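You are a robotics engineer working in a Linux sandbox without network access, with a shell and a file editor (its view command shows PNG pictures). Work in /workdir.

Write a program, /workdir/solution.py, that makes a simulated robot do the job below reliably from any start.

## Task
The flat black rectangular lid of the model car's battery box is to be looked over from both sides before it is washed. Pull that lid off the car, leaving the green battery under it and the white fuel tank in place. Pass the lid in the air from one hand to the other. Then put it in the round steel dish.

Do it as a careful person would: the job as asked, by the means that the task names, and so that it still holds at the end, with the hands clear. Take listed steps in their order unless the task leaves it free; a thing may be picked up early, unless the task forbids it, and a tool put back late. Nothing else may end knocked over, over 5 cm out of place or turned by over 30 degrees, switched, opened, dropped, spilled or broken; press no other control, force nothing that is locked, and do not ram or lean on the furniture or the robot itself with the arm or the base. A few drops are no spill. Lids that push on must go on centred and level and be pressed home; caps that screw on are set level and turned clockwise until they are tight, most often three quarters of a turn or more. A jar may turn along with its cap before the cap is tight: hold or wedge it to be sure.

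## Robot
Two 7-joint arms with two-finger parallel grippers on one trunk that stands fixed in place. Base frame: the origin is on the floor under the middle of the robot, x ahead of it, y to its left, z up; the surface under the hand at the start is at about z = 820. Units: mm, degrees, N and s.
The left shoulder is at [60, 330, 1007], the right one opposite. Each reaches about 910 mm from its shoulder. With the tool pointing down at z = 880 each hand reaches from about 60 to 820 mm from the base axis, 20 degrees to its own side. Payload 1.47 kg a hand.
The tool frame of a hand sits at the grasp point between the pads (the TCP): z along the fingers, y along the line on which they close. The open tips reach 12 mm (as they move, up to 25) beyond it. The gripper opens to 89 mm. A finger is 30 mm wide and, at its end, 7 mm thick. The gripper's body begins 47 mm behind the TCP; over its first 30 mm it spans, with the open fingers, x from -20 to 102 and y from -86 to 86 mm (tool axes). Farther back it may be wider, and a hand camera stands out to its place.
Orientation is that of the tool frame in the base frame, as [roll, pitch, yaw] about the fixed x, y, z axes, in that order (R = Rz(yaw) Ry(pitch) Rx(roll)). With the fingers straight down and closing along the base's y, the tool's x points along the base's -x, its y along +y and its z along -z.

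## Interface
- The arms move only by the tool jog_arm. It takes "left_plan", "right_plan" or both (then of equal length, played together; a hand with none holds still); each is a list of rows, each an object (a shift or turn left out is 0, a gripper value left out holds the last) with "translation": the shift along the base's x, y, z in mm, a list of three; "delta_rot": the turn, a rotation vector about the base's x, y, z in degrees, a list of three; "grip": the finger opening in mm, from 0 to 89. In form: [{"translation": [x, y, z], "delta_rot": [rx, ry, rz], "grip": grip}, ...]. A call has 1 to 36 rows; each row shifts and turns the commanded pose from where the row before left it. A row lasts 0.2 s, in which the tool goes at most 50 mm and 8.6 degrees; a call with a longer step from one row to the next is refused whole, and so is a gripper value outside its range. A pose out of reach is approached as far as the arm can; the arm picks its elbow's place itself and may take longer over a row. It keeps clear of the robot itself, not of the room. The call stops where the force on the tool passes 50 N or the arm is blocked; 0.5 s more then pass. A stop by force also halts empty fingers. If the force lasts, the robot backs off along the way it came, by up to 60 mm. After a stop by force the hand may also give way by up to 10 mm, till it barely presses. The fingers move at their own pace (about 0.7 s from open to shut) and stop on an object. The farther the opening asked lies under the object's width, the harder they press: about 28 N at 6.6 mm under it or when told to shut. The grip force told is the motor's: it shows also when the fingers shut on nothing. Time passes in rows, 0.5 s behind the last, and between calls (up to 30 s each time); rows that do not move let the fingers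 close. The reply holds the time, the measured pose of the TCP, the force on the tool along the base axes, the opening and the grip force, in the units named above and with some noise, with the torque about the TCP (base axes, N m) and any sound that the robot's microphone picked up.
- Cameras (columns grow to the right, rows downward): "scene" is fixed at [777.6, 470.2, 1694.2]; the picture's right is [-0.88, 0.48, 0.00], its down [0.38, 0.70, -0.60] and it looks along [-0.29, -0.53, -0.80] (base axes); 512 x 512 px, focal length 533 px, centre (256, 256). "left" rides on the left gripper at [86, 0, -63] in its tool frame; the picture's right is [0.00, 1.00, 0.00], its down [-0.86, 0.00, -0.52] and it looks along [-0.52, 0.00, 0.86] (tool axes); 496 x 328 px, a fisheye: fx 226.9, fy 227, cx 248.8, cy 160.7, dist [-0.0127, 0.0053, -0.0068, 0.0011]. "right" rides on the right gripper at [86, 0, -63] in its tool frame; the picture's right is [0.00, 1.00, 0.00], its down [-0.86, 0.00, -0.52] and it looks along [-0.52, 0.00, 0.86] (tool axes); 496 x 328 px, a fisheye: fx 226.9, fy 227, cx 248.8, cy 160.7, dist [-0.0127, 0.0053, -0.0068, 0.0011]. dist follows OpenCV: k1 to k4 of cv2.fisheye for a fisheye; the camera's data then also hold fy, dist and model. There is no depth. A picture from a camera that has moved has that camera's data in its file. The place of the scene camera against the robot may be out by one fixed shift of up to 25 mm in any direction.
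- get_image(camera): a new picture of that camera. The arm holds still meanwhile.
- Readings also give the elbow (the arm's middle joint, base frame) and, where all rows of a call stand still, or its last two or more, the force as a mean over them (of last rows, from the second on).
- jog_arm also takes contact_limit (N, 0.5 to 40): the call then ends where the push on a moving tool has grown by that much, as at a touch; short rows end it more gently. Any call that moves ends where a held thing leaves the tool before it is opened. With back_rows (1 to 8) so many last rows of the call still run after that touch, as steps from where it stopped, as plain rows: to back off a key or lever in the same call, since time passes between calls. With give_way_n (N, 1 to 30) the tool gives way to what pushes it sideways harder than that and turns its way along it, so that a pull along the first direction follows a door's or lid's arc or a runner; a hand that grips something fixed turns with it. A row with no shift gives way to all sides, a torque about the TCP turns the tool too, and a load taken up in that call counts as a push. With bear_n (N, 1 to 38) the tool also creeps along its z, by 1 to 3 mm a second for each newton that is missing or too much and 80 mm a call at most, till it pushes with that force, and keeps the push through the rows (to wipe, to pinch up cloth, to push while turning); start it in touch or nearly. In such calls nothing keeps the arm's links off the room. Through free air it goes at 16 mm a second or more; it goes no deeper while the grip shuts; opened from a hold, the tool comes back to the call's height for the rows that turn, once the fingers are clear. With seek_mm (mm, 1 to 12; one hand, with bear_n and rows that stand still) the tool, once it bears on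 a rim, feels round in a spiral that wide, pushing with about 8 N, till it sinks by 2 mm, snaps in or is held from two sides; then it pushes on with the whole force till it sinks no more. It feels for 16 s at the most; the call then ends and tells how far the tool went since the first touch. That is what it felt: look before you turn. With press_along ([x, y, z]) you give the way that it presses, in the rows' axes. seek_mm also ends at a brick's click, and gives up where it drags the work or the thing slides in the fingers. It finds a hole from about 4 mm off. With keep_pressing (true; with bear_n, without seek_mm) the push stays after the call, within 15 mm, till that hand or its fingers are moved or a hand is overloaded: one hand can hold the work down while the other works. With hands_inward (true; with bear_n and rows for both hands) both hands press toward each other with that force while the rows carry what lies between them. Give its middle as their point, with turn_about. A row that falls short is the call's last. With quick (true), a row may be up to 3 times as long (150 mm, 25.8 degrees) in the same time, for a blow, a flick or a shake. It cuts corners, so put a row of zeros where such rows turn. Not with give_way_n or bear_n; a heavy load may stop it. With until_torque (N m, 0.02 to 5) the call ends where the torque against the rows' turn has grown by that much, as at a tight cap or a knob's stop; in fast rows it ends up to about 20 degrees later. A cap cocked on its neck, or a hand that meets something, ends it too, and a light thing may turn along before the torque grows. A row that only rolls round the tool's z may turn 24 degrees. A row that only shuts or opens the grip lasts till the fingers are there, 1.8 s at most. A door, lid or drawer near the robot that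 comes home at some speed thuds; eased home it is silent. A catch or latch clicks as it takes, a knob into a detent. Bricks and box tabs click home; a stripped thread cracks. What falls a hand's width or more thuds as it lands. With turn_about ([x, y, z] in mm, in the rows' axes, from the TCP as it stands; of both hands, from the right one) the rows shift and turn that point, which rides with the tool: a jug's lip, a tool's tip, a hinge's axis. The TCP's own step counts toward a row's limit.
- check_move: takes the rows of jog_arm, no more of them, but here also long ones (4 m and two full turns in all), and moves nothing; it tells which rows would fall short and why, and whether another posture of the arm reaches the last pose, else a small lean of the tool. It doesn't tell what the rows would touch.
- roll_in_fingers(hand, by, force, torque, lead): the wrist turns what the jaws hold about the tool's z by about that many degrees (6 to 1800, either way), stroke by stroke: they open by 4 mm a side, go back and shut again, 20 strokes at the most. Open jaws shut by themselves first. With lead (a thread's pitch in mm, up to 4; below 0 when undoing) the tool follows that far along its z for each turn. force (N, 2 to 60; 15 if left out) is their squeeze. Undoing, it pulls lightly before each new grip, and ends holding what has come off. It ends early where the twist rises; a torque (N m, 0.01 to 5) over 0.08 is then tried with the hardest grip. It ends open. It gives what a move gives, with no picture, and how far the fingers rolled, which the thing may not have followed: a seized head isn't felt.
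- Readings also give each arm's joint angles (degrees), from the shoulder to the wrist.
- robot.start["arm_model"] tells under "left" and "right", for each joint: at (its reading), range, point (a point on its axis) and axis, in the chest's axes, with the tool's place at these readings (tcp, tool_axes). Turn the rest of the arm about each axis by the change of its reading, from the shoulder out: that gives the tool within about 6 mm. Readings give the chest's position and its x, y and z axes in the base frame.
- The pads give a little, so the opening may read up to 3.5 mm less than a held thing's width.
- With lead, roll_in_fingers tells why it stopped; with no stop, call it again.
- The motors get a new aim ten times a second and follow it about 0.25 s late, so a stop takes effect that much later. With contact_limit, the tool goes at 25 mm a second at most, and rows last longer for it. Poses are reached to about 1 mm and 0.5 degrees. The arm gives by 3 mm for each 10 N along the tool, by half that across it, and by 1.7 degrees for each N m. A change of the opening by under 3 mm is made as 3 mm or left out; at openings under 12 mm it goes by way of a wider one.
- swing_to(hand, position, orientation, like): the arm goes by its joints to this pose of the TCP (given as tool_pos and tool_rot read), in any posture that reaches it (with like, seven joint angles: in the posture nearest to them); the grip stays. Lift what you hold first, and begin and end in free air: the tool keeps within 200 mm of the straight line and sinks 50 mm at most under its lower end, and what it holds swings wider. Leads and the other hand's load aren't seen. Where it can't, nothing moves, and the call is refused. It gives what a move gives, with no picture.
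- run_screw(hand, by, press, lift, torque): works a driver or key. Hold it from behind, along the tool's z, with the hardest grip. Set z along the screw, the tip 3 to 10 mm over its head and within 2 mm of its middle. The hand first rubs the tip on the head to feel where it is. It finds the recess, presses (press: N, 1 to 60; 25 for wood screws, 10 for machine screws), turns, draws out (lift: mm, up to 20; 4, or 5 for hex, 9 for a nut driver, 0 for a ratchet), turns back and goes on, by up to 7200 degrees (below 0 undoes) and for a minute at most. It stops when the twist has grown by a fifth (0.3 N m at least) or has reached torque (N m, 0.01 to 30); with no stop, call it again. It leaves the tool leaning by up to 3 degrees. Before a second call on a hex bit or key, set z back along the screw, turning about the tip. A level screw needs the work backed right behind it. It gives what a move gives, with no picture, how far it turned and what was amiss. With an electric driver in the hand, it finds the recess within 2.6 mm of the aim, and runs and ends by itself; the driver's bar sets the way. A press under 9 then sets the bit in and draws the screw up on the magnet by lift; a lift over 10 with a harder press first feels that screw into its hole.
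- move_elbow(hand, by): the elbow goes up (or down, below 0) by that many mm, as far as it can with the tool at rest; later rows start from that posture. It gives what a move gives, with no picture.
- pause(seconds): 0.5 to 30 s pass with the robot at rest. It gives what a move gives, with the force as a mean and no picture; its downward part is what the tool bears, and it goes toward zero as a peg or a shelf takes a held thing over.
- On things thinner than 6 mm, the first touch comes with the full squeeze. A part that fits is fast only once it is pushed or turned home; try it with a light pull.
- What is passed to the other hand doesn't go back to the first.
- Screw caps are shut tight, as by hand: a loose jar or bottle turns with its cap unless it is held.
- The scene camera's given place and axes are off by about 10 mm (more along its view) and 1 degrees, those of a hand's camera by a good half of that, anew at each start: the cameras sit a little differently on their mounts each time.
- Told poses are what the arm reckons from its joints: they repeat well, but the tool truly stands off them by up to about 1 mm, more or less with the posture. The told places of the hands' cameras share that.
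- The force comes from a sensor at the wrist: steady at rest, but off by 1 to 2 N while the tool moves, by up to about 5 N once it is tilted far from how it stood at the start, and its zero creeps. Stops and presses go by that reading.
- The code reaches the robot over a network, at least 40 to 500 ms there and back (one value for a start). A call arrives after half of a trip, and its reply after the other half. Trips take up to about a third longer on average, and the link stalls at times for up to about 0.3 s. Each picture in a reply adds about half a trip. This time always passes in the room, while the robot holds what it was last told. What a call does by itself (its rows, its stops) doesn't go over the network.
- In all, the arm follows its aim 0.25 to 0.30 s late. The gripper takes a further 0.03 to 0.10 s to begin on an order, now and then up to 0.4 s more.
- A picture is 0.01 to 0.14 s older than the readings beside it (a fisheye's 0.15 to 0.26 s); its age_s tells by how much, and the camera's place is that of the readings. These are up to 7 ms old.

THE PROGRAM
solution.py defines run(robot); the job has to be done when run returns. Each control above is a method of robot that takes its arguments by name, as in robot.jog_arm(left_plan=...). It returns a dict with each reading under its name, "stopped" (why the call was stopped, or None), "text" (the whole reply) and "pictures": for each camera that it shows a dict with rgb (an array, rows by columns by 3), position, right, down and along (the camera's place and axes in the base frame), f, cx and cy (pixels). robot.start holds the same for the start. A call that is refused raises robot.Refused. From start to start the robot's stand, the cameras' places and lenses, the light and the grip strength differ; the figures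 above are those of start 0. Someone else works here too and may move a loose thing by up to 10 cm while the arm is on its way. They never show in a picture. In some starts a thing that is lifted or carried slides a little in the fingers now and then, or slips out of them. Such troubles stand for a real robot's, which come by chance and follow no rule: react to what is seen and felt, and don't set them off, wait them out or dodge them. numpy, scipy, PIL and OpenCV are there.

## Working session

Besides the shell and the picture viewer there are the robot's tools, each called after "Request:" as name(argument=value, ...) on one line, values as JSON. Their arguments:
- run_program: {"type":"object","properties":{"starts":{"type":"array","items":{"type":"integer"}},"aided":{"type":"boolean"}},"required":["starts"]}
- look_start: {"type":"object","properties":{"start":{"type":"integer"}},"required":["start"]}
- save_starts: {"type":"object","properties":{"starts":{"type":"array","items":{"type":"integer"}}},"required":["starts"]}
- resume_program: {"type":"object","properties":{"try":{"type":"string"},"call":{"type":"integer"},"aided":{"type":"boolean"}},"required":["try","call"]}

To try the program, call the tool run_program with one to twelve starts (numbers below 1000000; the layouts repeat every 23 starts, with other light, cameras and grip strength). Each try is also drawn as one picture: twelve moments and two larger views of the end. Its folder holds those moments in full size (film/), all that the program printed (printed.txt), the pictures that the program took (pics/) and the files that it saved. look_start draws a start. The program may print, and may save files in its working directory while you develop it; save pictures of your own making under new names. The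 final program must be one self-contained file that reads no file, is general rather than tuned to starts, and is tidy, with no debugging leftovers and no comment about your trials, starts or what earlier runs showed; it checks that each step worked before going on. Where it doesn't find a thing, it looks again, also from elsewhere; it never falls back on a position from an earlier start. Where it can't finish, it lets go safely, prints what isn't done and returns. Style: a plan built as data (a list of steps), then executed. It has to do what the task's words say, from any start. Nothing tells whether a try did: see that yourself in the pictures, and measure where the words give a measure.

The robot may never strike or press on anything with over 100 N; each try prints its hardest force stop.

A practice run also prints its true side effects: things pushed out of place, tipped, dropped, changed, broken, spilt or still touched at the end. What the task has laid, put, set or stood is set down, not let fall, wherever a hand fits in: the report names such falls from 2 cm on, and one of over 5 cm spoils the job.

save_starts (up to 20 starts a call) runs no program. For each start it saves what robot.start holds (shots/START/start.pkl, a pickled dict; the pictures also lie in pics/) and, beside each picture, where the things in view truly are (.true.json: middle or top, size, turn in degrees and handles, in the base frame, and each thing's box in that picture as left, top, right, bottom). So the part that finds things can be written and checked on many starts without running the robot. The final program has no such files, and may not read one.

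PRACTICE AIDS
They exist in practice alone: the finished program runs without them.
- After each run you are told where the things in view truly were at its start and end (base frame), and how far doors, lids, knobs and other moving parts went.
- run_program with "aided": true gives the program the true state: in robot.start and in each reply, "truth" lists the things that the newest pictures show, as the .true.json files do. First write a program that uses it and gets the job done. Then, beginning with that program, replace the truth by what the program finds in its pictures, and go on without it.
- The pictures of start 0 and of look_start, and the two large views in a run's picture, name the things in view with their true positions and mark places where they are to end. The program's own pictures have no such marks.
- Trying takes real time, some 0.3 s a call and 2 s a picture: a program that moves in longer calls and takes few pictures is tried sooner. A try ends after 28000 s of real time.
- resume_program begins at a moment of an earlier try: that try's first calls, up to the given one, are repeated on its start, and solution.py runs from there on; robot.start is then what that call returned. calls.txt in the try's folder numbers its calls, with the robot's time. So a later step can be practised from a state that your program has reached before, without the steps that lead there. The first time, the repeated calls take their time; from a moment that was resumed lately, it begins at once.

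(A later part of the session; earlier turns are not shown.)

```bash
cd /workdir; ls dev runs; cat dev/base.py
```

```text
dev:
M.pkl
ba.py
ba2.py
base.py
cams.py
ex1.py
ex2.py
ex3.py
ex4.py
ex5.py
ex6.py
ex7.py
ex8.py
ex9.py
hm.py
summ.py
vis.py

runs:
003_start0
004_start0
005_start0
006_start0
007_start0
008_start2
009_start2
010_start1
010_start10
010_start11
010_start12
010_start13
010_start3
010_start4
010_start5
010_start6
010_start7
010_start8
010_start9
011_start10
011_start7
012_start14
012_start15
012_start16
012_start17
012_start18
012_start23
012_start26
012_start29
import pickle, math
import numpy as np
from scipy.spatial.transform import Rotation as Ro
np.set_printoptions(precision=2, suppress=True, linewidth=200)

def rot(rpy): return Ro.from_euler('xyz', rpy, degrees=True).as_matrix()
def rv(v): return Ro.from_rotvec(np.asarray(v,float), degrees=True).as_matrix()
def down(yaw): return rot([180, 0, 180+yaw])

class Bot:
    def __init__(s, robot):
        s.r = robot; s.last = dict(robot.start); s.log = []; s.truth={}
        s.note(robot.start)
    def note(s, rep):
        s.last.update(rep)
        for t in rep.get('truth') or []:
            s.truth[t['name']] = t
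        return rep
    def pose(s, h): return np.array(s.last[h+'_tool_pos']), rot(s.last[h+'_tool_rot'])
    def rows(s, h, p, R, step=40, turn=8, grip=None, frm=None):
        p0, R0 = frm or s.pose(h)
        d = np.asarray(p, float)-p0; w = Ro.from_matrix(R@R0.T).as_rotvec(degrees=True)
        n = max(1, math.ceil(np.linalg.norm(d)/step), math.ceil(np.linalg.norm(w)/turn))
        row = {'translation': (d/n).tolist(), 'delta_rot': (w/n).tolist()}
        if grip is not None: row['grip'] = grip
        return [dict(row) for _ in range(n)]
    def move(s, h, p, R, step=40, grip=None, **kw):
        rows = s.rows(h, p, R, step, grip=grip)
        while rows:
            rep = s.note(s.r.jog_arm(**{h+'_plan': rows[:36]}, **kw)); rows = rows[36:]
            if rep['stopped']: break
        q, Q = s.pose(h)
        print('move', h, np.asarray(p), '->', q, 'angerr %.2f' % np.degrees(Ro.from_matrix(R@Q.T).magnitude()), rep['stopped'], 'F', rep[h+'_force'], 'gap', rep[h+'_finger_gap'], 'J', rep[h+'_joint angles'], list(rep['pictures']))
        return rep
    def grip(s, h, g):
        rep = s.note(s.r.jog_arm(**{h+'_plan': [{'grip': g}]}))
        print('grip', h, g, rep[h+'_finger_gap'], rep[h+'_finger_force'], rep[h+'_force'], rep['stopped'])
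        return rep
    def shot(s, cam, tag=''):
        rep = s.note(s.r.get_image(camera=cam))
        s.log.append({'tag': tag, 'cam': cam, 'pic': rep['pictures'][cam], 'rep': {k: v for k, v in s.last.items() if k not in ('pictures',)}})
        return rep
    def save(s): pickle.dump(s.log, open('log.pkl', 'wb'))

def touch(b, h, d, limit=3, step=2.0, say=''):
    d = np.asarray(d, float); n = min(36, max(1, math.ceil(np.linalg.norm(d)/step)))
    rep = b.note(b.r.jog_arm(**{h+'_plan': [{'translation': (d/n).tolist()}]*n}, contact_limit=limit))
    print('touch', say, np.array(rep[h+'_tool_pos']), 'F', rep[h+'_force'], 'T', rep[h+'_torque'], 'gap', rep[h+'_finger_gap'], rep['stopped'])
    return rep
def quiet(f, *a, **k):
    import io, contextlib
    with contextlib.redirect_stdout(io.StringIO()): return f(*a, **k)
def ori(yaw, lean=(0,0,0)): return rv(lean)@down(yaw)
def heard(rep): return [l for l in rep['text'].split('\n') if 'heard' in l]
def rel(b, h, say):
    t = b.truth['battery box lid']; p, R = b.pose(h)
    print('REL', say, 't', b.last['clock'], R.T@(np.array(t['centre'])-p), 'lid', t['centre'], t['yaw'], t['tilt'], 'gap', b.last[h+'_finger_gap'], b.last[h+'_finger_force'], (b.last['stopped'] or '')[:60], heard(b.last))
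def run(robot):
    import contextlib, traceback
    b = Bot(robot)
    with open('out.txt','w') as f, contextlib.redirect_stdout(f):
        try: job(b)
        except Exception: print(traceback.format_exc())
    b.save()
```

```bash
cd /workdir; cat dev/ex9.py; cat dev/vis.py; for s in 14 15 16 17 18 23 26 29; do echo == $s; cat runs/012_start$s/out.txt | cut -c1-220; done | head -150
```

```text
SH = {'left': np.array([60,330,1007.]), 'right': np.array([60,-330,1007.])}
def lean_for(h, p):
    r = np.array(p)-SH[h]; r[2] = 0; r /= np.linalg.norm(r); ax = np.cross(r, [0,0,1.])
    for a in range(0, 40, 2):
        z = rv(ax*a)@[0,0,-1.]
        if np.linalg.norm(p-247*z-76*rv(ax*a)@r-SH[h]) < 632: break
    return ax*a
def go(b, h, p, yaw, lean=None, step=40, grip=None):
    p = np.array(p, float); lean = lean_for(h, p) if lean is None else np.array(lean, float)
    y0, l0 = b.st[h]; p0, R0 = b.pose(h)
    n = max(1, math.ceil(np.linalg.norm(p-p0)/step), math.ceil((abs(yaw-y0)+np.linalg.norm(lean-l0))/8))
    rows = []
    for i in range(1, n+1):
        R = ori(y0+(yaw-y0)*i/n, l0+(lean-l0)*i/n)
        rows.append({'translation': ((p-p0)/n).tolist(), 'delta_rot': Ro.from_matrix(R@R0.T).as_rotvec(degrees=True).tolist()}); R0 = R
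        if grip is not None: rows[-1]['grip'] = grip
    while rows:
        rep = b.note(b.r.jog_arm(**{h+'_plan': rows[:36]})); rows = rows[36:]
    b.st[h] = (yaw, lean)
    q, Q = b.pose(h)
    print('go', h, p, yaw, lean, 'err', q-p, '%.1f' % np.degrees(Ro.from_matrix(R@Q.T).magnitude()), rep['stopped'], rep[h+'_joint angles'])
def job(b):
    h = 'left'; b.st = {'left': (0, np.zeros(3)), 'right': (0, np.zeros(3))}
    rng = np.random.default_rng(int(b.last['left_tool_pos'][2]*10))
    go(b, 'right', [330,-200,1100], -60)
    lid = b.truth['battery box lid']; c = np.array(lid['centre']); c[2] = 861.5
    a = np.radians(lid['yaw']); u = -np.array([np.cos(a), np.sin(a), 0]); v = np.array([-np.sin(a), np.cos(a), 0])
    go(b, h, c+[0,0,120]+np.r_[rng.uniform(-30,30,2),0], 123+rng.uniform(-8,8)); b.shot(h, 'high')
    c = np.array(b.truth['battery box lid']['centre']); c[2] = 861.5
    go(b, h, c-9*v+[0,0,62], 123); b.shot(h, 'low123')
    go(b, h, c-9*v+[0,0,62], 303); b.shot(h, 'low303')
    ev = rng.uniform(-2.5, 2.5); print('ev', ev)
    n = c+16*u+(-9+ev)*v
    go(b, h, n+[0,0,45], 303, [0,0,0], grip=17)
    go(b, h, n+[0,0,34], 303, [0,0,0])
    touch(b, h, [0,0,-15], step=1.0, say='nub')
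    b.grip(h, 0); rel(b, h, 'gripped')
    p0 = b.pose(h)[0]; R = down(303)
    quiet(b.move, h, p0+[0,0,7], R, step=2); rel(b, h, 'pulled')
    quiet(b.move, h, p0-17*v+[0,0,7], R, step=5); rel(b, h, 'shifted')
    touch(b, h, [0,0,-10], limit=2, step=1.0, say='rest'); rel(b, h, 'rest')
    b.grip(h, 14); rel(b, h, 'open')
    quiet(b.move, h, p0-17*v+[0,0,20], R)
    quiet(b.move, h, p0-8*v+3*u+[0,0,20], R, grip=38); b.shot(h, 'rested'); rel(b, h, 'rested')
    touch(b, h, [0,0,-27], step=1.0, say='side')
    b.grip(h, 0); b.shot(h, 'regripped'); rel(b, h, 'regripped')
    go(b, h, b.pose(h)[0]+[0,0,20], 303, [0,0,0], step=10)
    k = rng.uniform(0, 1); p = b.pose(h)[0]
    if k < .3: q = p-rng.uniform(0,110)*v
    else:
        go(b, h, p-130*v, 303, [0,0,0]); q = np.array([rng.uniform(380,520), rng.uniform(-50,170), rng.uniform(900,960)])
    go(b, h, q, 303 if k < .3 else rng.uniform(270,300), [0,0,0] if k < .6 else [-20,0,0]); rel(b, h, 'before drop')
    b.grip(h, 89); rel(b, h, 'dropped')
    go(b, h, [q[0], q[1], 980], 270); b.shot(h, 'find'); rel(b, h, 'find')
    t = b.truth['battery box lid']; c = np.array(t['centre']); y = t['yaw'] % 180+140
    y = y-180 if y > 320 else y
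    z = max(c[2]+65, 900 if c[0] < 540 else 925)
    go(b, h, [c[0], c[1], z], y); b.shot(h, 'near1')
    go(b, h, [c[0], c[1], z], y-180 if y > 160 else y+180); b.shot(h, 'near2')
    go(b, h, [330, 300, 1050], 150)
    d = np.array(b.truth['steel parts dish']['centre'])
    go(b, 'right', d+[0,-30,100], -90, [45,0,0], grip=28); b.shot('right', 'dish')
    b.shot('scene', 'end')
import numpy as np, cv2, pickle
from PIL import Image
from scipy.spatial.transform import Rotation as Ro
np.set_printoptions(precision=2, suppress=True, linewidth=200)
def project(pic, P):
    d = np.asarray(P, float) - pic['position']
    x, y, z = d@pic['right'], d@pic['down'], d@pic['along']
    if 'dist' in pic:
        r = np.hypot(x, y)+1e-9; t = np.arctan2(r, z); k = pic['dist']; t2=t*t
        td = t*(1+t2*(k[0]+t2*(k[1]+t2*(k[2]+t2*k[3]))))
        return np.stack([pic['cx']+pic['f']*td*x/r, pic['cy']+pic['fy']*td*y/r], -1)
    return np.stack([pic['cx']+pic['f']*x/z, pic['cy']+pic['f']*y/z], -1)
def ortho(pic, c, u, v, w, h, res):
    a = (np.arange(int(w/res))+.5)*res-w/2; b = (np.arange(int(h/res))+.5)*res-h/2
    A, B = np.meshgrid(a, b)
    P = np.asarray(c,float)+A[...,None]*u+B[...,None]*v
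    uv = project(pic, P).astype(np.float32)
    return cv2.remap(pic['rgb'], uv[...,0], uv[...,1], cv2.INTER_CUBIC)
def gam(im,g=0.6): return (255*(im/255.)**g).astype(np.uint8)
def sheet(ims, n, path):
    h=max(i.shape[0] for i in ims); w=max(i.shape[1] for i in ims)
    W=np.zeros((h*((len(ims)+n-1)//n), w*n,3),np.uint8)
    for k,i in enumerate(ims):
        if i.ndim==2: i=np.dstack([i]*3)
        W[h*(k//n):h*(k//n)+i.shape[0], w*(k%n):w*(k%n)+i.shape[1]]=i
    Image.fromarray(W).save(path)
== 14
go right [ 330. -200. 1100.] -60 [ 0. -0.  0.] err [ 0.  -0.7 -0.4] 0.2 None [38.0, -34.7, -8.6, 125.8, -4.7, 88.6, -89.0]
go left [736.89 117.71 981.5 ] 115.06163890531874 [-2.99 -9.54  0.  ] err [0.11 0.39 1.5 ] 0.1 None [33.0, 47.6, -32.2, 52.5, 24.9, 75.1, -57.4]
go left [709.45 105.1  923.5 ] 123 [-0.65 -1.89  0.  ] err [ 0.55  0.   -1.1 ] 0.3 None [34.8, 51.0, -31.6, 54.5, 24.7, 77.8, -47.9]
go left [709.45 105.1  923.5 ] 303 [-0.65 -1.89  0.  ] err [ 0.55  0.   -0.9 ] 0.5 None [43.6, 58.3, -55.2, 52.9, 44.6, 83.7, 125.6]
ev -1.9411052042695887
go left [699.11 117.46 906.5 ] 303 [0. 0. 0.] err [-0.61  0.24 -0.4 ] 0.5 None [46.0, 58.0, -57.5, 58.7, 46.5, 83.3, 122.6]
go left [699.11 117.46 895.5 ] 303 [0. 0. 0.] err [ 0.19 -0.46  1.1 ] 0.5 None [45.6, 59.1, -57.0, 58.0, 46.2, 83.2, 122.5]
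touch nub [699.3 117.2 886.7] F [0.0, 0.2, 0.9] T [-0.03, 0.02, 0.0] gap 16.8 stopped in row 13 (left hand): the force on the tool changed by as much as was asked; the commanded pose now lies on the row's line, as far al
grip left 0 7.2 27.6 [0.2, 0.0, 0.2] None
REL gripped t 25.1 [-16.22   9.52  26.45] lid [716.0, 109.0, 860.0] -56.0 0 gap 7.2 27.6  ['heard: pop']
REL pulled t 26.8 [-15.94   9.13  26.94] lid [716.0, 109.0, 867.0] -56.0 1 gap 7.2 27.3  []
REL shifted t 28.6 [-16.08   9.64  26.19] lid [702.0, 100.0, 867.0] -56.0 1 gap 7.2 28.0  []
touch rest [685.5 108.3 888.3] F [-0.2, -0.2, 0.8] T [-0.02, -0.01, -0.01] gap 6.8 stopped in row 7 (left hand): the force on the tool changed by as much as was asked; the commanded pose now lies on the row's line, as fa
REL rest t 31.1 [-16.65   9.04  26.3 ] lid [702.0, 99.0, 862.0] -57.0 3 gap 6.8 27.8 stopped in row 7 (left hand): the force on the tool changed  []
grip left 14 14.0 0.1 [0.0, 0.1, 0.2] None
REL open t 32.4 [-16.38  10.29  26.29] lid [703.0, 100.0, 862.0] -56.0 5 gap 14.0 0.1  []
REL rested t 35.3 [-19.53   1.89  44.06] lid [703.0, 100.0, 862.0] -56.0 5 gap 38.0 0.0  []
touch side [690.9 115.2 881.2] F [-0.2, 0.0, 0.7] T [0.02, 0.0, 0.01] gap 38.0 stopped in row 27 (left hand): the force on the tool changed by as much as was asked; the commanded pose now lies on the row's line, as far a
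grip left 0 28.9 27.8 [0.1, 0.1, 0.6] None
REL regripped t 44.1 [-19.51   0.47  19.37] lid [702.0, 99.0, 862.0] -56.0 4 gap 28.9 27.8  []
go left [691.  115.2 901.3] 303 [0. 0. 0.] err [ 0.  -0.1 -0.1] 0.4 None [48.0, 56.4, -56.4, 62.4, 44.4, 81.0, 122.4]
go left [581.97  44.3  901.2 ] 303 [0. 0. 0.] err [-0.97 -0.1   0.  ] 0.4 None [73.8, 45.2, -63.1, 88.6, 41.5, 72.7, 127.6]
go left [464.44 116.33 923.6 ] 282.5683259273528 [-20.   0.   0.] err [ 0.36 -0.03 -0.7 ] 0.0 None [125.5, 11.8, -107.5, 130.3, 38.7, 53.4, 97.1]
REL before drop t 50.4 [-19.23   0.03  19.49] lid [469.0, 92.0, 911.0] -76.0 23 gap 28.9 27.6  []
grip left 89 88.8 0.1 [0.0, 0.5, -0.1] None
REL dropped t 52.0 [  6.57   5.2  100.  ] lid [469.0, 89.0, 827.0] -80.0 0 gap 88.8 0.1  []
go left [464.44 116.33 980.  ] 270 [-0. -0.  0.] err [-0.34  0.47  0.  ] 0.4 None [122.5, 19.6, -102.3, 117.6, 21.0, 67.8, 101.1]
REL find t 54.1 [-26.98   4.46 153.16] lid [469.0, 89.0, 827.0] -80.0 0 gap 88.8 0.0  []
go left [469.  89. 900.] 240.0 [-0. -0.  0.] err [-0.3  0.8  0.1] 0.2 None [99.6, 16.9, -72.9, 121.4, 19.8, 55.3, 75.9]
go left [469.  89. 900.] 60.0 [-0. -0.  0.] err [ 0.3  0.3 -0.5] 0.1 None [73.0, 7.5, -43.6, 122.0, 6.5, 52.8, -94.5]
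go left [ 330.  300. 1050.] 150 [-0. -0.  0.] err [-0.6  0.4 -0.3] 0.3 None [44.0, -47.6, -25.0, 137.8, -18.2, 86.8, -2.5]
go right [500. -30. 932.] -90 [45.  0.  0.] err [-0.1 -0.8  0.3] 0.4 None [44.1, 7.4, -23.6, 123.8, 63.0, 51.1, -111.6]
== 15
go right [ 330. -200. 1100.] -60 [ 0. -0.  0.] err [ 0.1  0.7 -0.6] 0.3 None [24.8, -33.9, 0.6, 125.7, 0.5, 88.4, -94.6]
go left [746.78  54.16 981.5 ] 121.49894253343166 [ -5.96 -14.85   0.  ] err [-0.28 -0.26 -0.2 ] 0.1 None [32.9, 48.5, -23.0, 50.9, 19.2, 67.5, -43.9]
go left [709.45  55.1  923.5 ] 123 [-2.34 -5.53  0.  ] err [-0.65 -0.2  -0.3 ] 0.4 None [34.6, 49.1, -22.3, 56.1, 17.9, 71.2, -41.7]
go left [709.45  55.1  923.5 ] 303 [-2.34 -5.53  0.  ] err [-0.05  0.2  -1.  ] 0.5 None [45.2, 56.6, -48.8, 53.4, 40.8, 77.8, 130.9]
ev 0.18624784839046216
go left [700.89  68.62 906.5 ] 303 [0. 0. 0.] err [-0.09 -0.82  0.7 ] 0.4 None [41.2, 59.8, -47.2, 47.0, 39.7, 84.7, 131.4]
go left [700.89  68.62 895.5 ] 303 [0. 0. 0.] err [-0.09  0.28  0.6 ] 0.4 None [41.2, 60.3, -46.8, 48.0, 39.9, 83.8, 131.0]
touch nub [700.9  68.6 886.9] F [-0.2, 0.1, 0.5] T [0.0, -0.01, -0.01] gap 16.4 stopped in row 12 (left hand): the force on the tool changed by as much as was asked; the commanded pose now lies on the row's line, as far 
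grip left 0 7.2 28.1 [0.9, 0.6, 0.0] None
REL gripped t 19.7 [-16.05   8.68  26.68] lid [717.0, 60.0, 860.0] -57.0 0 gap 7.2 28.1  []
REL pulled t 21.2 [-15.61   9.79  26.75] lid [717.0, 61.0, 867.0] -56.0 1 gap 7.2 27.5  ['heard: pop']
REL shifted t 22.6 [-15.81   8.96  26.39] lid [703.0, 52.0, 868.0] -57.0 1 gap 7.2 28.2  []
touch rest [687.3  59.5 889.9] F [0.0, 0.1, 0.5] T [-0.03, 0.01, -0.01] gap 7.2 stopped in row 6 (left hand): the force on the tool changed by as much as was asked; the commanded pose now lies on the row's line, as far a
REL rest t 24.5 [-16.17   9.46  26.9 ] lid [704.0, 51.0, 863.0] -57.0 1 gap 7.2 27.7 stopped in row 6 (left hand): the force on the tool changed  []
grip left 14 14.0 0.1 [0.0, 0.0, -0.2] None
REL open t 25.6 [-16.36   8.27  28.1 ] lid [703.0, 51.0, 862.0] -56.0 5 gap 14.0 0.1  []
REL rested t 27.3 [-18.72   0.49  45.1 ] lid [703.0, 51.0, 862.0] -56.0 5 gap 38.0 0.1  []
touch side [693.   66.9 881.6] F [0.3, 0.4, 0.5] T [0.01, 0.02, 0.0] gap 38.0 stopped in row 27 (left hand): the force on the tool changed by as much as was asked; the commanded pose now lies on the row's line, as far al
grip left 0 28.4 27.9 [0.2, 0.3, 0.8] None
REL regripped t 34.7 [-19.32   0.63  19.9 ] lid [704.0, 51.0, 862.0] -57.0 4 gap 28.4 27.9  []
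go left [693.   66.9 901.9] 303 [0. 0. 0.] err [-0.1  0.2 -0.1] 0.2 None [43.5, 57.7, -46.5, 52.2, 38.1, 82.3, 131.4]
go left [583.87  -3.7  901.8 ] 303 [0. 0. 0.] err [-0.27  0.2  -0.1 ] 0.2 None [67.2, 43.3, -50.4, 81.3, 33.9, 71.2, 136.9]
go left [501.07  43.55 950.49] 280.48191441097094 [-20.   0.   0.] err [-0.67 -1.35 -0.69] 0.2 None [79.3, 9.7, -54.9, 116.0, 32.9, 54.1, 107.1]
REL before drop t 39.5 [-19.     0.19  19.41] lid [504.0, 18.0, 938.0] -78.0 23 gap 28.4 28.5  []
grip left 89 88.7 0.0 [0.2, 0.3, 0.0] None
REL dropped t 40.7 [ 55.1   22.5  109.59] lid [513.0, 60.0, 827.0] 29.0 0 gap 88.7 0.0  ['heard: thud']
go left [501.07  43.55 980.  ] 270 [-0. -0.  0.] err [ 0.53 -0.35  0.5 ] 0.1 None [81.7, 16.8, -55.0, 101.6, 14.7, 69.3, 112.7]
REL find t 42.2 [ 16.78  11.7  153.48] lid [513.0, 60.0, 827.0] 29.0 0 gap 88.7 0.1  []
go left [513.  60. 900.] 169.0 [-0. -0.  0.] err [-0.2  0.8 -0.9] 0.3 None [64.5, 18.2, -37.0, 109.5, 13.1, 56.6, 10.4]
go left [513.  60. 900.] -11.0 [-0. -0.  0.] err [-0.2  0.8  0. ] 0.2 None [43.0, 15.1, -13.3, 109.8, 4.1, 55.7, -163.3]
go left [ 330.  300. 1050.] 150 [-0. -0.  0.] err [-0.1 -0.4 -1.3] 0.3 None [18.4, -42.0, -8.4, 138.6, -5.6, 83.0, -16.9]
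go right [500. -80. 932.] -90 [45.  0.  0.] err [ 0.2 -0.6 -0.4] 0.2 None [28.3, 4.6, -14.1, 126.5, 59.5, 54.3, -114.8]
== 16
go right [ 330. -200. 1100.] -60 [ 0. -0.  0.] err [-0.2  0.  -0.1] 0.2 None [36.2, -34.4, -7.2, 125.6, -3.9, 88.7, -89.6]
go left [741.14 100.58 981.5 ] 123.81026153241302 [ -3.83 -11.37   0.  ] err [-0.04 -0.58 -0.1 ] 0.2 None [33.0, 47.7, -29.2, 52.4, 23.0, 72.4, -46.5]
go left [709.45 105.1  923.5 ] 123 [-0.65 -1.89  0.  ] err [ 0.55  0.5  -0.4 ] 0.2 None [32.8, 50.2, -27.6, 54.5, 21.6, 77.4, -46.7]
go left [709.45 105.1  923.5 ] 303 [-0.65 -1.89  0.  ] err [0.65 0.3  0.  ] 0.3 None [42.1, 57.0, -51.6, 52.8, 42.1, 83.1, 126.1]
ev 0.8936548598976914
go left [701.49 119.   906.5 ] 303 [0. 0. 0.] err [ 0.01  0.3  -0.6 ] 0.2 None [44.0, 57.6, -54.4, 57.0, 43.6, 83.1, 123.5]
go left [701.49 119.   895.5 ] 303 [0. 0. 0.] err [-0.29  0.1   0.3 ] 0.3 None [44.5, 57.9, -54.1, 58.3, 43.8, 81.8, 123.2]
touch nub [701.8 118.3 885.5] F [0.0, -0.1, 0.8] T [0.02, -0.01, 0.0] gap 16.4 stopped in row 14 (left hand): the force on the tool changed by as much as was asked; the commanded pose now lies on the row's line, as far a
grip left 0 7.1 28.2 [0.5, 0.3, 0.0] None
REL gripped t 25.3 [-16.2    8.28  25.26] lid [717.0, 110.0, 860.0] -57.0 0 gap 7.1 28.2  []
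REL pulled t 27.0 [-15.99   8.39  24.96] lid [717.0, 110.0, 868.0] -57.0 0 gap 7.1 28.0  ['heard: pop']
REL shifted t 28.9 [-16.27   8.48  25.46] lid [703.0, 100.0, 866.0] -57.0 1 gap 7.1 27.9  []
touch rest [687.4 109.4 888.2] F [-0.2, 0.1, 0.8] T [-0.03, -0.02, 0.0] gap 7.1 stopped in row 7 (left hand): the force on the tool changed by as much as was asked; the commanded pose now lies on the row's line, as far a
REL rest t 31.2 [-16.19   8.12  25.27] lid [703.0, 100.0, 863.0] -57.0 1 gap 7.1 28.6 stopped in row 7 (left hand): the force on the tool changed  []
grip left 14 13.9 0.1 [0.1, 0.1, 0.2] None
REL open t 32.5 [-16.27   8.08  26.27] lid [703.0, 100.0, 862.0] -57.0 5 gap 13.9 0.1  []
REL rested t 35.4 [-19.71  -1.17  43.04] lid [703.0, 100.0, 862.0] -57.0 5 gap 38.1 0.0  []
touch side [693.8 116.8 880.7] F [0.0, -0.2, 0.9] T [0.08, 0.02, 0.01] gap 38.1 stopped in row 27 (left hand): the force on the tool changed by as much as was asked; the commanded pose now lies on the row's line, as far 
grip left 0 28.5 27.6 [0.4, 0.5, 1.5] None
REL regripped t 44.2 [-18.82  -0.2   19.34] lid [704.0, 101.0, 862.0] -57.0 4 gap 28.5 27.6  []
go left [693.9 116.8 901.4] 303 [0. 0. 0.] err [-0.6 -0.5 -0.3] 0.4 None [46.5, 55.4, -53.5, 62.0, 42.0, 80.1, 123.3]
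go left [616.61  66.5  901.1 ] 303 [0. 0. 0.] err [-0.31  0.7  -1.2 ] 0.5 None [63.8, 45.7, -56.7, 82.3, 39.0, 73.1, 126.5]
REL before drop t 47.9 [-18.87  -0.49  18.9 ] lid [626.0, 51.0, 881.0] -57.0 5 gap 28.5 27.7  []
grip left 89 88.7 0.0 [0.1, 0.0, 0.0] None
REL dropped t 49.4 [-19.77  -0.84  72.81] lid [626.0, 50.0, 827.0] -64.0 0 gap 88.7 0.0  []
go left [616.61  66.5  980.  ] 270 [-0. -0.  0.] err [-0.21 -0.9   0.4 ] 0.4 None [60.7, 39.6, -54.3, 74.4, 31.5, 80.9, 98.2]
REL find t 51.4 [-15.57   8.58 153.46] lid [626.0, 50.0, 827.0] -64.0 0 gap 88.7 0.1  []
go left [626.  50. 925.] 256.0 [-0. -0.  0.] err [1.3 0.8 0.3] 0.4 None [57.3, 44.0, -48.5, 74.3, 32.4, 75.9, 85.4]
go left [626.  50. 925.] 76.0 [-0. -0.  0.] err [-2.1  0.4 -0.6] 0.3 None [39.1, 34.8, -18.0, 77.2, 10.8, 69.7, -84.0]
go left [ 330.  300. 1050.] 150 [-0. -0.  0.] err [-0.5  0.  -0.6] 0.2 None [32.5, -44.3, -18.0, 138.2, -12.3, 84.6, -9.3]
go right [500. -30. 932.] -90 [45.  0.  0.] err [ 0.3 -0.5 -0.1] 0.2 None [41.9, 7.3, -21.4, 123.9, 63.1, 50.8, -111.9]
== 17
go right [ 330. -200. 1100.] -60 [ 0. -0.  0.] err [-0.9 -0.6 -0.1] 0.3 None [32.9, -34.6, -5.0, 126.0, -2.7, 88.4, -91.2]
go left [707.11  59.39 981.5 ] 126.52283381449628 [-3.09 -7.38  0.  ] err [0.29 0.51 1.  ] 0.3 None [40.4, 49.1, -37.9, 51.4, 29.5, 78.8, -42.3]
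go left [709.45  55.1  923.5 ] 123 [-2.34 -5.53  0.  ] err [-0.35 -0.3  -0.9 ] 0.4 None [40.2, 52.8, -35.6, 53.8, 28.9, 74.7, -45.4]
go left [709.45  55.1  923.5 ] 303 [-2.34 -5.53  0.  ] err [-0.05 -0.2  -0.5 ] 0.3 None [47.9, 60.9, -59.6, 51.7, 50.7, 81.9, 128.1]
ev -0.13216075393437166
go left [700.63  68.44 906.5 ] 303 [0. 0. 0.] err [ 0.47  0.16 -0.1 ] 0.3 None [43.7, 63.4, -57.9, 46.1, 49.4, 88.0, 129.1]
go left [700.63  68.44 895.5 ] 303 [0. 0. 0.] err [-0.13  0.16  0.5 ] 0.3 None [43.9, 64.0, -57.5, 46.7, 49.4, 87.4, 129.0]
touch nub [701.   68.5 886.3] F [-0.3, -0.1, 0.6] T [0.01, -0.02, 0.01] gap 16.8 stopped in row 12 (left hand): the force on the tool changed by as much as was asked; the commanded pose now lies on the row's line, as far
grip left 0 7.2 26.4 [0.0, 0.1, -0.1] None
REL gripped t 20.9 [-16.28   7.94  26.02] lid [716.0, 59.0, 860.0] -57.0 0 gap 7.2 26.4  ['heard: pop']
REL pulled t 22.3 [-16.45   8.98  25.8 ] lid [717.0, 59.0, 868.0] -56.0 3 gap 7.2 26.8  []
REL shifted t 23.7 [-16.41   8.93  25.92] lid [703.0, 51.0, 867.0] -56.0 3 gap 7.2 26.7  []
touch rest [687.   59.3 889.4] F [-0.2, -0.1, 0.7] T [-0.02, -0.03, -0.02] gap 6.7 stopped in row 6 (left hand): the force on the tool changed by as much as was asked; the commanded pose now lies on the row's line, as fa
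REL rest t 25.6 [-16.65   8.26  26.34] lid [703.0, 50.0, 863.0] -57.0 2 gap 6.7 27.1 stopped in row 6 (left hand): the force on the tool changed  []
grip left 14 14.1 0.1 [0.0, -0.1, -0.1] None
REL open t 26.6 [-16.91   9.32  27.22] lid [703.0, 51.0, 862.0] -56.0 5 gap 14.1 0.1  []
REL rested t 28.4 [-19.42   0.15  44.07] lid [703.0, 51.0, 862.0] -56.0 5 gap 38.1 0.1  []
touch side [692.3  66.8 881.3] F [-0.4, 0.2, 0.7] T [0.03, -0.02, 0.0] gap 38.1 stopped in row 27 (left hand): the force on the tool changed by as much as was asked; the commanded pose now lies on the row's line, as far 
grip left 0 29.1 27.2 [-0.2, -0.1, 0.2] None
REL regripped t 36.0 [-20.02  -0.1   19.16] lid [703.0, 50.0, 862.0] -56.0 6 gap 29.1 27.2  []
go left [692.2  66.7 901.3] 303 [0. 0. 0.] err [0.  0.  0.2] 0.3 None [46.8, 61.0, -56.7, 52.2, 47.4, 85.2, 128.3]
go left [620.48  20.12 901.5 ] 303 [0. 0. 0.] err [-0.38  0.28  0.1 ] 0.2 None [64.5, 52.7, -59.9, 72.8, 44.5, 78.6, 130.0]
REL before drop t 38.5 [-19.76   0.24  19.53] lid [631.0, 4.0, 882.0] -56.0 6 gap 29.1 27.2  []
grip left 89 88.3 0.2 [-0.1, 0.0, 0.1] None
REL dropped t 39.7 [-18.22  -4.54  74.31] lid [626.0, 3.0, 827.0] -81.0 0 gap 88.3 0.2  []
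go left [620.48  20.12 980.  ] 270 [-0. -0.  0.] err [ 0.32 -0.02 -0.1 ] 0.2 None [59.8, 47.5, -57.2, 63.1, 38.3, 86.9, 101.4]
REL find t 41.3 [-17.12   4.87 152.91] lid [626.0, 3.0, 827.0] -81.0 0 gap 88.3 0.0  []
go left [626.   3. 925.] 239.0 [-0. -0.  0.] err [0.6 0.  0.5] 0.6 None [57.6, 49.4, -49.3, 65.3, 36.1, 80.0, 71.8]
go left [626.   3. 925.] 59.0 [-0. -0.  0.] err [ 0.  -0.8 -0.3] 0.1 None [43.6, 41.7, -22.0, 66.9, 15.1, 74.1, -98.3]
go left [ 330.  300. 1050.] 150 [-0. -0.  0.] err [-0.2  0.3  0.2] 0.1 None [38.0, -45.5, -21.5, 137.7, -15.0, 85.7, -6.3]
go right [500. -80. 932.] -90 [45.  0.  0.] err [ 0.7 -0.2  0.6] 0.3 None [37.4, 4.8, -23.2, 126.4, 60.1, 54.7, -115.1]
== 18
go right [ 330. -200. 1100.] -60 [ 0. -0.  0.] err [-0.2  0.2 -0.4] 0.1 None [41.7, -34.9, -10.9, 125.6, -6.2, 88.9, -87.0]
go left [694.87 111.91 981.5 ] 126.29078910214054 [-0.65 -1.89  0.  ] err [ 0.33  1.29 -0.3 ] 0.2 None [30.6, 44.8, -23.4, 52.9, 16.4, 83.1, -41.6]
go left [709.45 105.1  923.5 ] 123 [-0.65 -1.89  0.  ] err [-0.75 -0.1  -0.1 ] 0.3 None [31.5, 49.7, -24.7, 54.5, 19.4, 77.3, -45.7]
go left [709.45 105.1  923.5 ] 303 [-0.65 -1.89  0.  ] err [-0.75 -0.6  -0.4 ] 0.2 None [41.2, 55.5, -47.9, 53.6, 38.7, 81.8, 127.2]
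ev 0.2971449470629257
go left [700.99 118.68 906.5 ] 303 [0. 0. 0.] err [ 0.01 -0.28  0.1 ] 0.4 None [42.4, 56.1, -50.1, 56.6, 39.8, 82.3, 125.0]
go left [700.99 118.68 895.5 ] 303 [0. 0. 0.] err [ 0.11 -0.18  0.6 ] 0.4 None [43.5, 55.9, -50.0, 59.4, 40.1, 79.7, 124.3]
touch nub [701.6 118.9 886.4] F [-0.4, 0.2, 1.1] T [-0.01, -0.03, 0.0] gap 16.8 stopped in row 13 (left hand): the force on the tool changed by as much as was asked; the commanded pose now lies on the row's line, as far 
grip left 0 7.2 24.8 [-1.7, -0.9, 0.1] None
REL gripped t 21.9 [-16.12   9.48  26.36] lid [718.0, 110.0, 860.0] -57.0 0 gap 7.2 24.8  []
REL pulled t 23.5 [-15.98   9.36  26.26] lid [718.0, 111.0, 867.0] -57.0 1 gap 7.2 25.2  ['heard: pop']
REL shifted t 25.1 [-16.1    9.22  26.58] lid [703.0, 100.0, 867.0] -57.0 0 gap 7.2 24.6  []
touch rest [687.1 108.9 889.7] F [-0.1, 0.0, 1.1] T [-0.01, -0.02, -0.01] gap 7.2 stopped in row 7 (left hand): the force on the tool changed by as much as was asked; the commanded pose now lies on the row's line, as far
REL rest t 27.2 [-15.89  10.02  26.61] lid [704.0, 101.0, 863.0] -57.0 1 gap 7.2 25.3 stopped in row 7 (left hand): the force on the tool changed  []
grip left 14 14.0 0.0 [0.1, 0.1, 0.0] None
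REL open t 28.4 [-16.04   9.69  27.51] lid [703.0, 101.0, 862.0] -56.0 5 gap 14.0 0.0  []
REL rested t 31.0 [-18.79  -0.34  45.23] lid [703.0, 101.0, 862.0] -56.0 5 gap 38.0 0.0  []
touch side [693.2 116.5 881.6] F [-0.2, -0.1, 2.5] T [0.08, -0.02, 0.01] gap 38.0 None
grip left 0 28.8 24.9 [0.2, 0.7, 3.0] None
```

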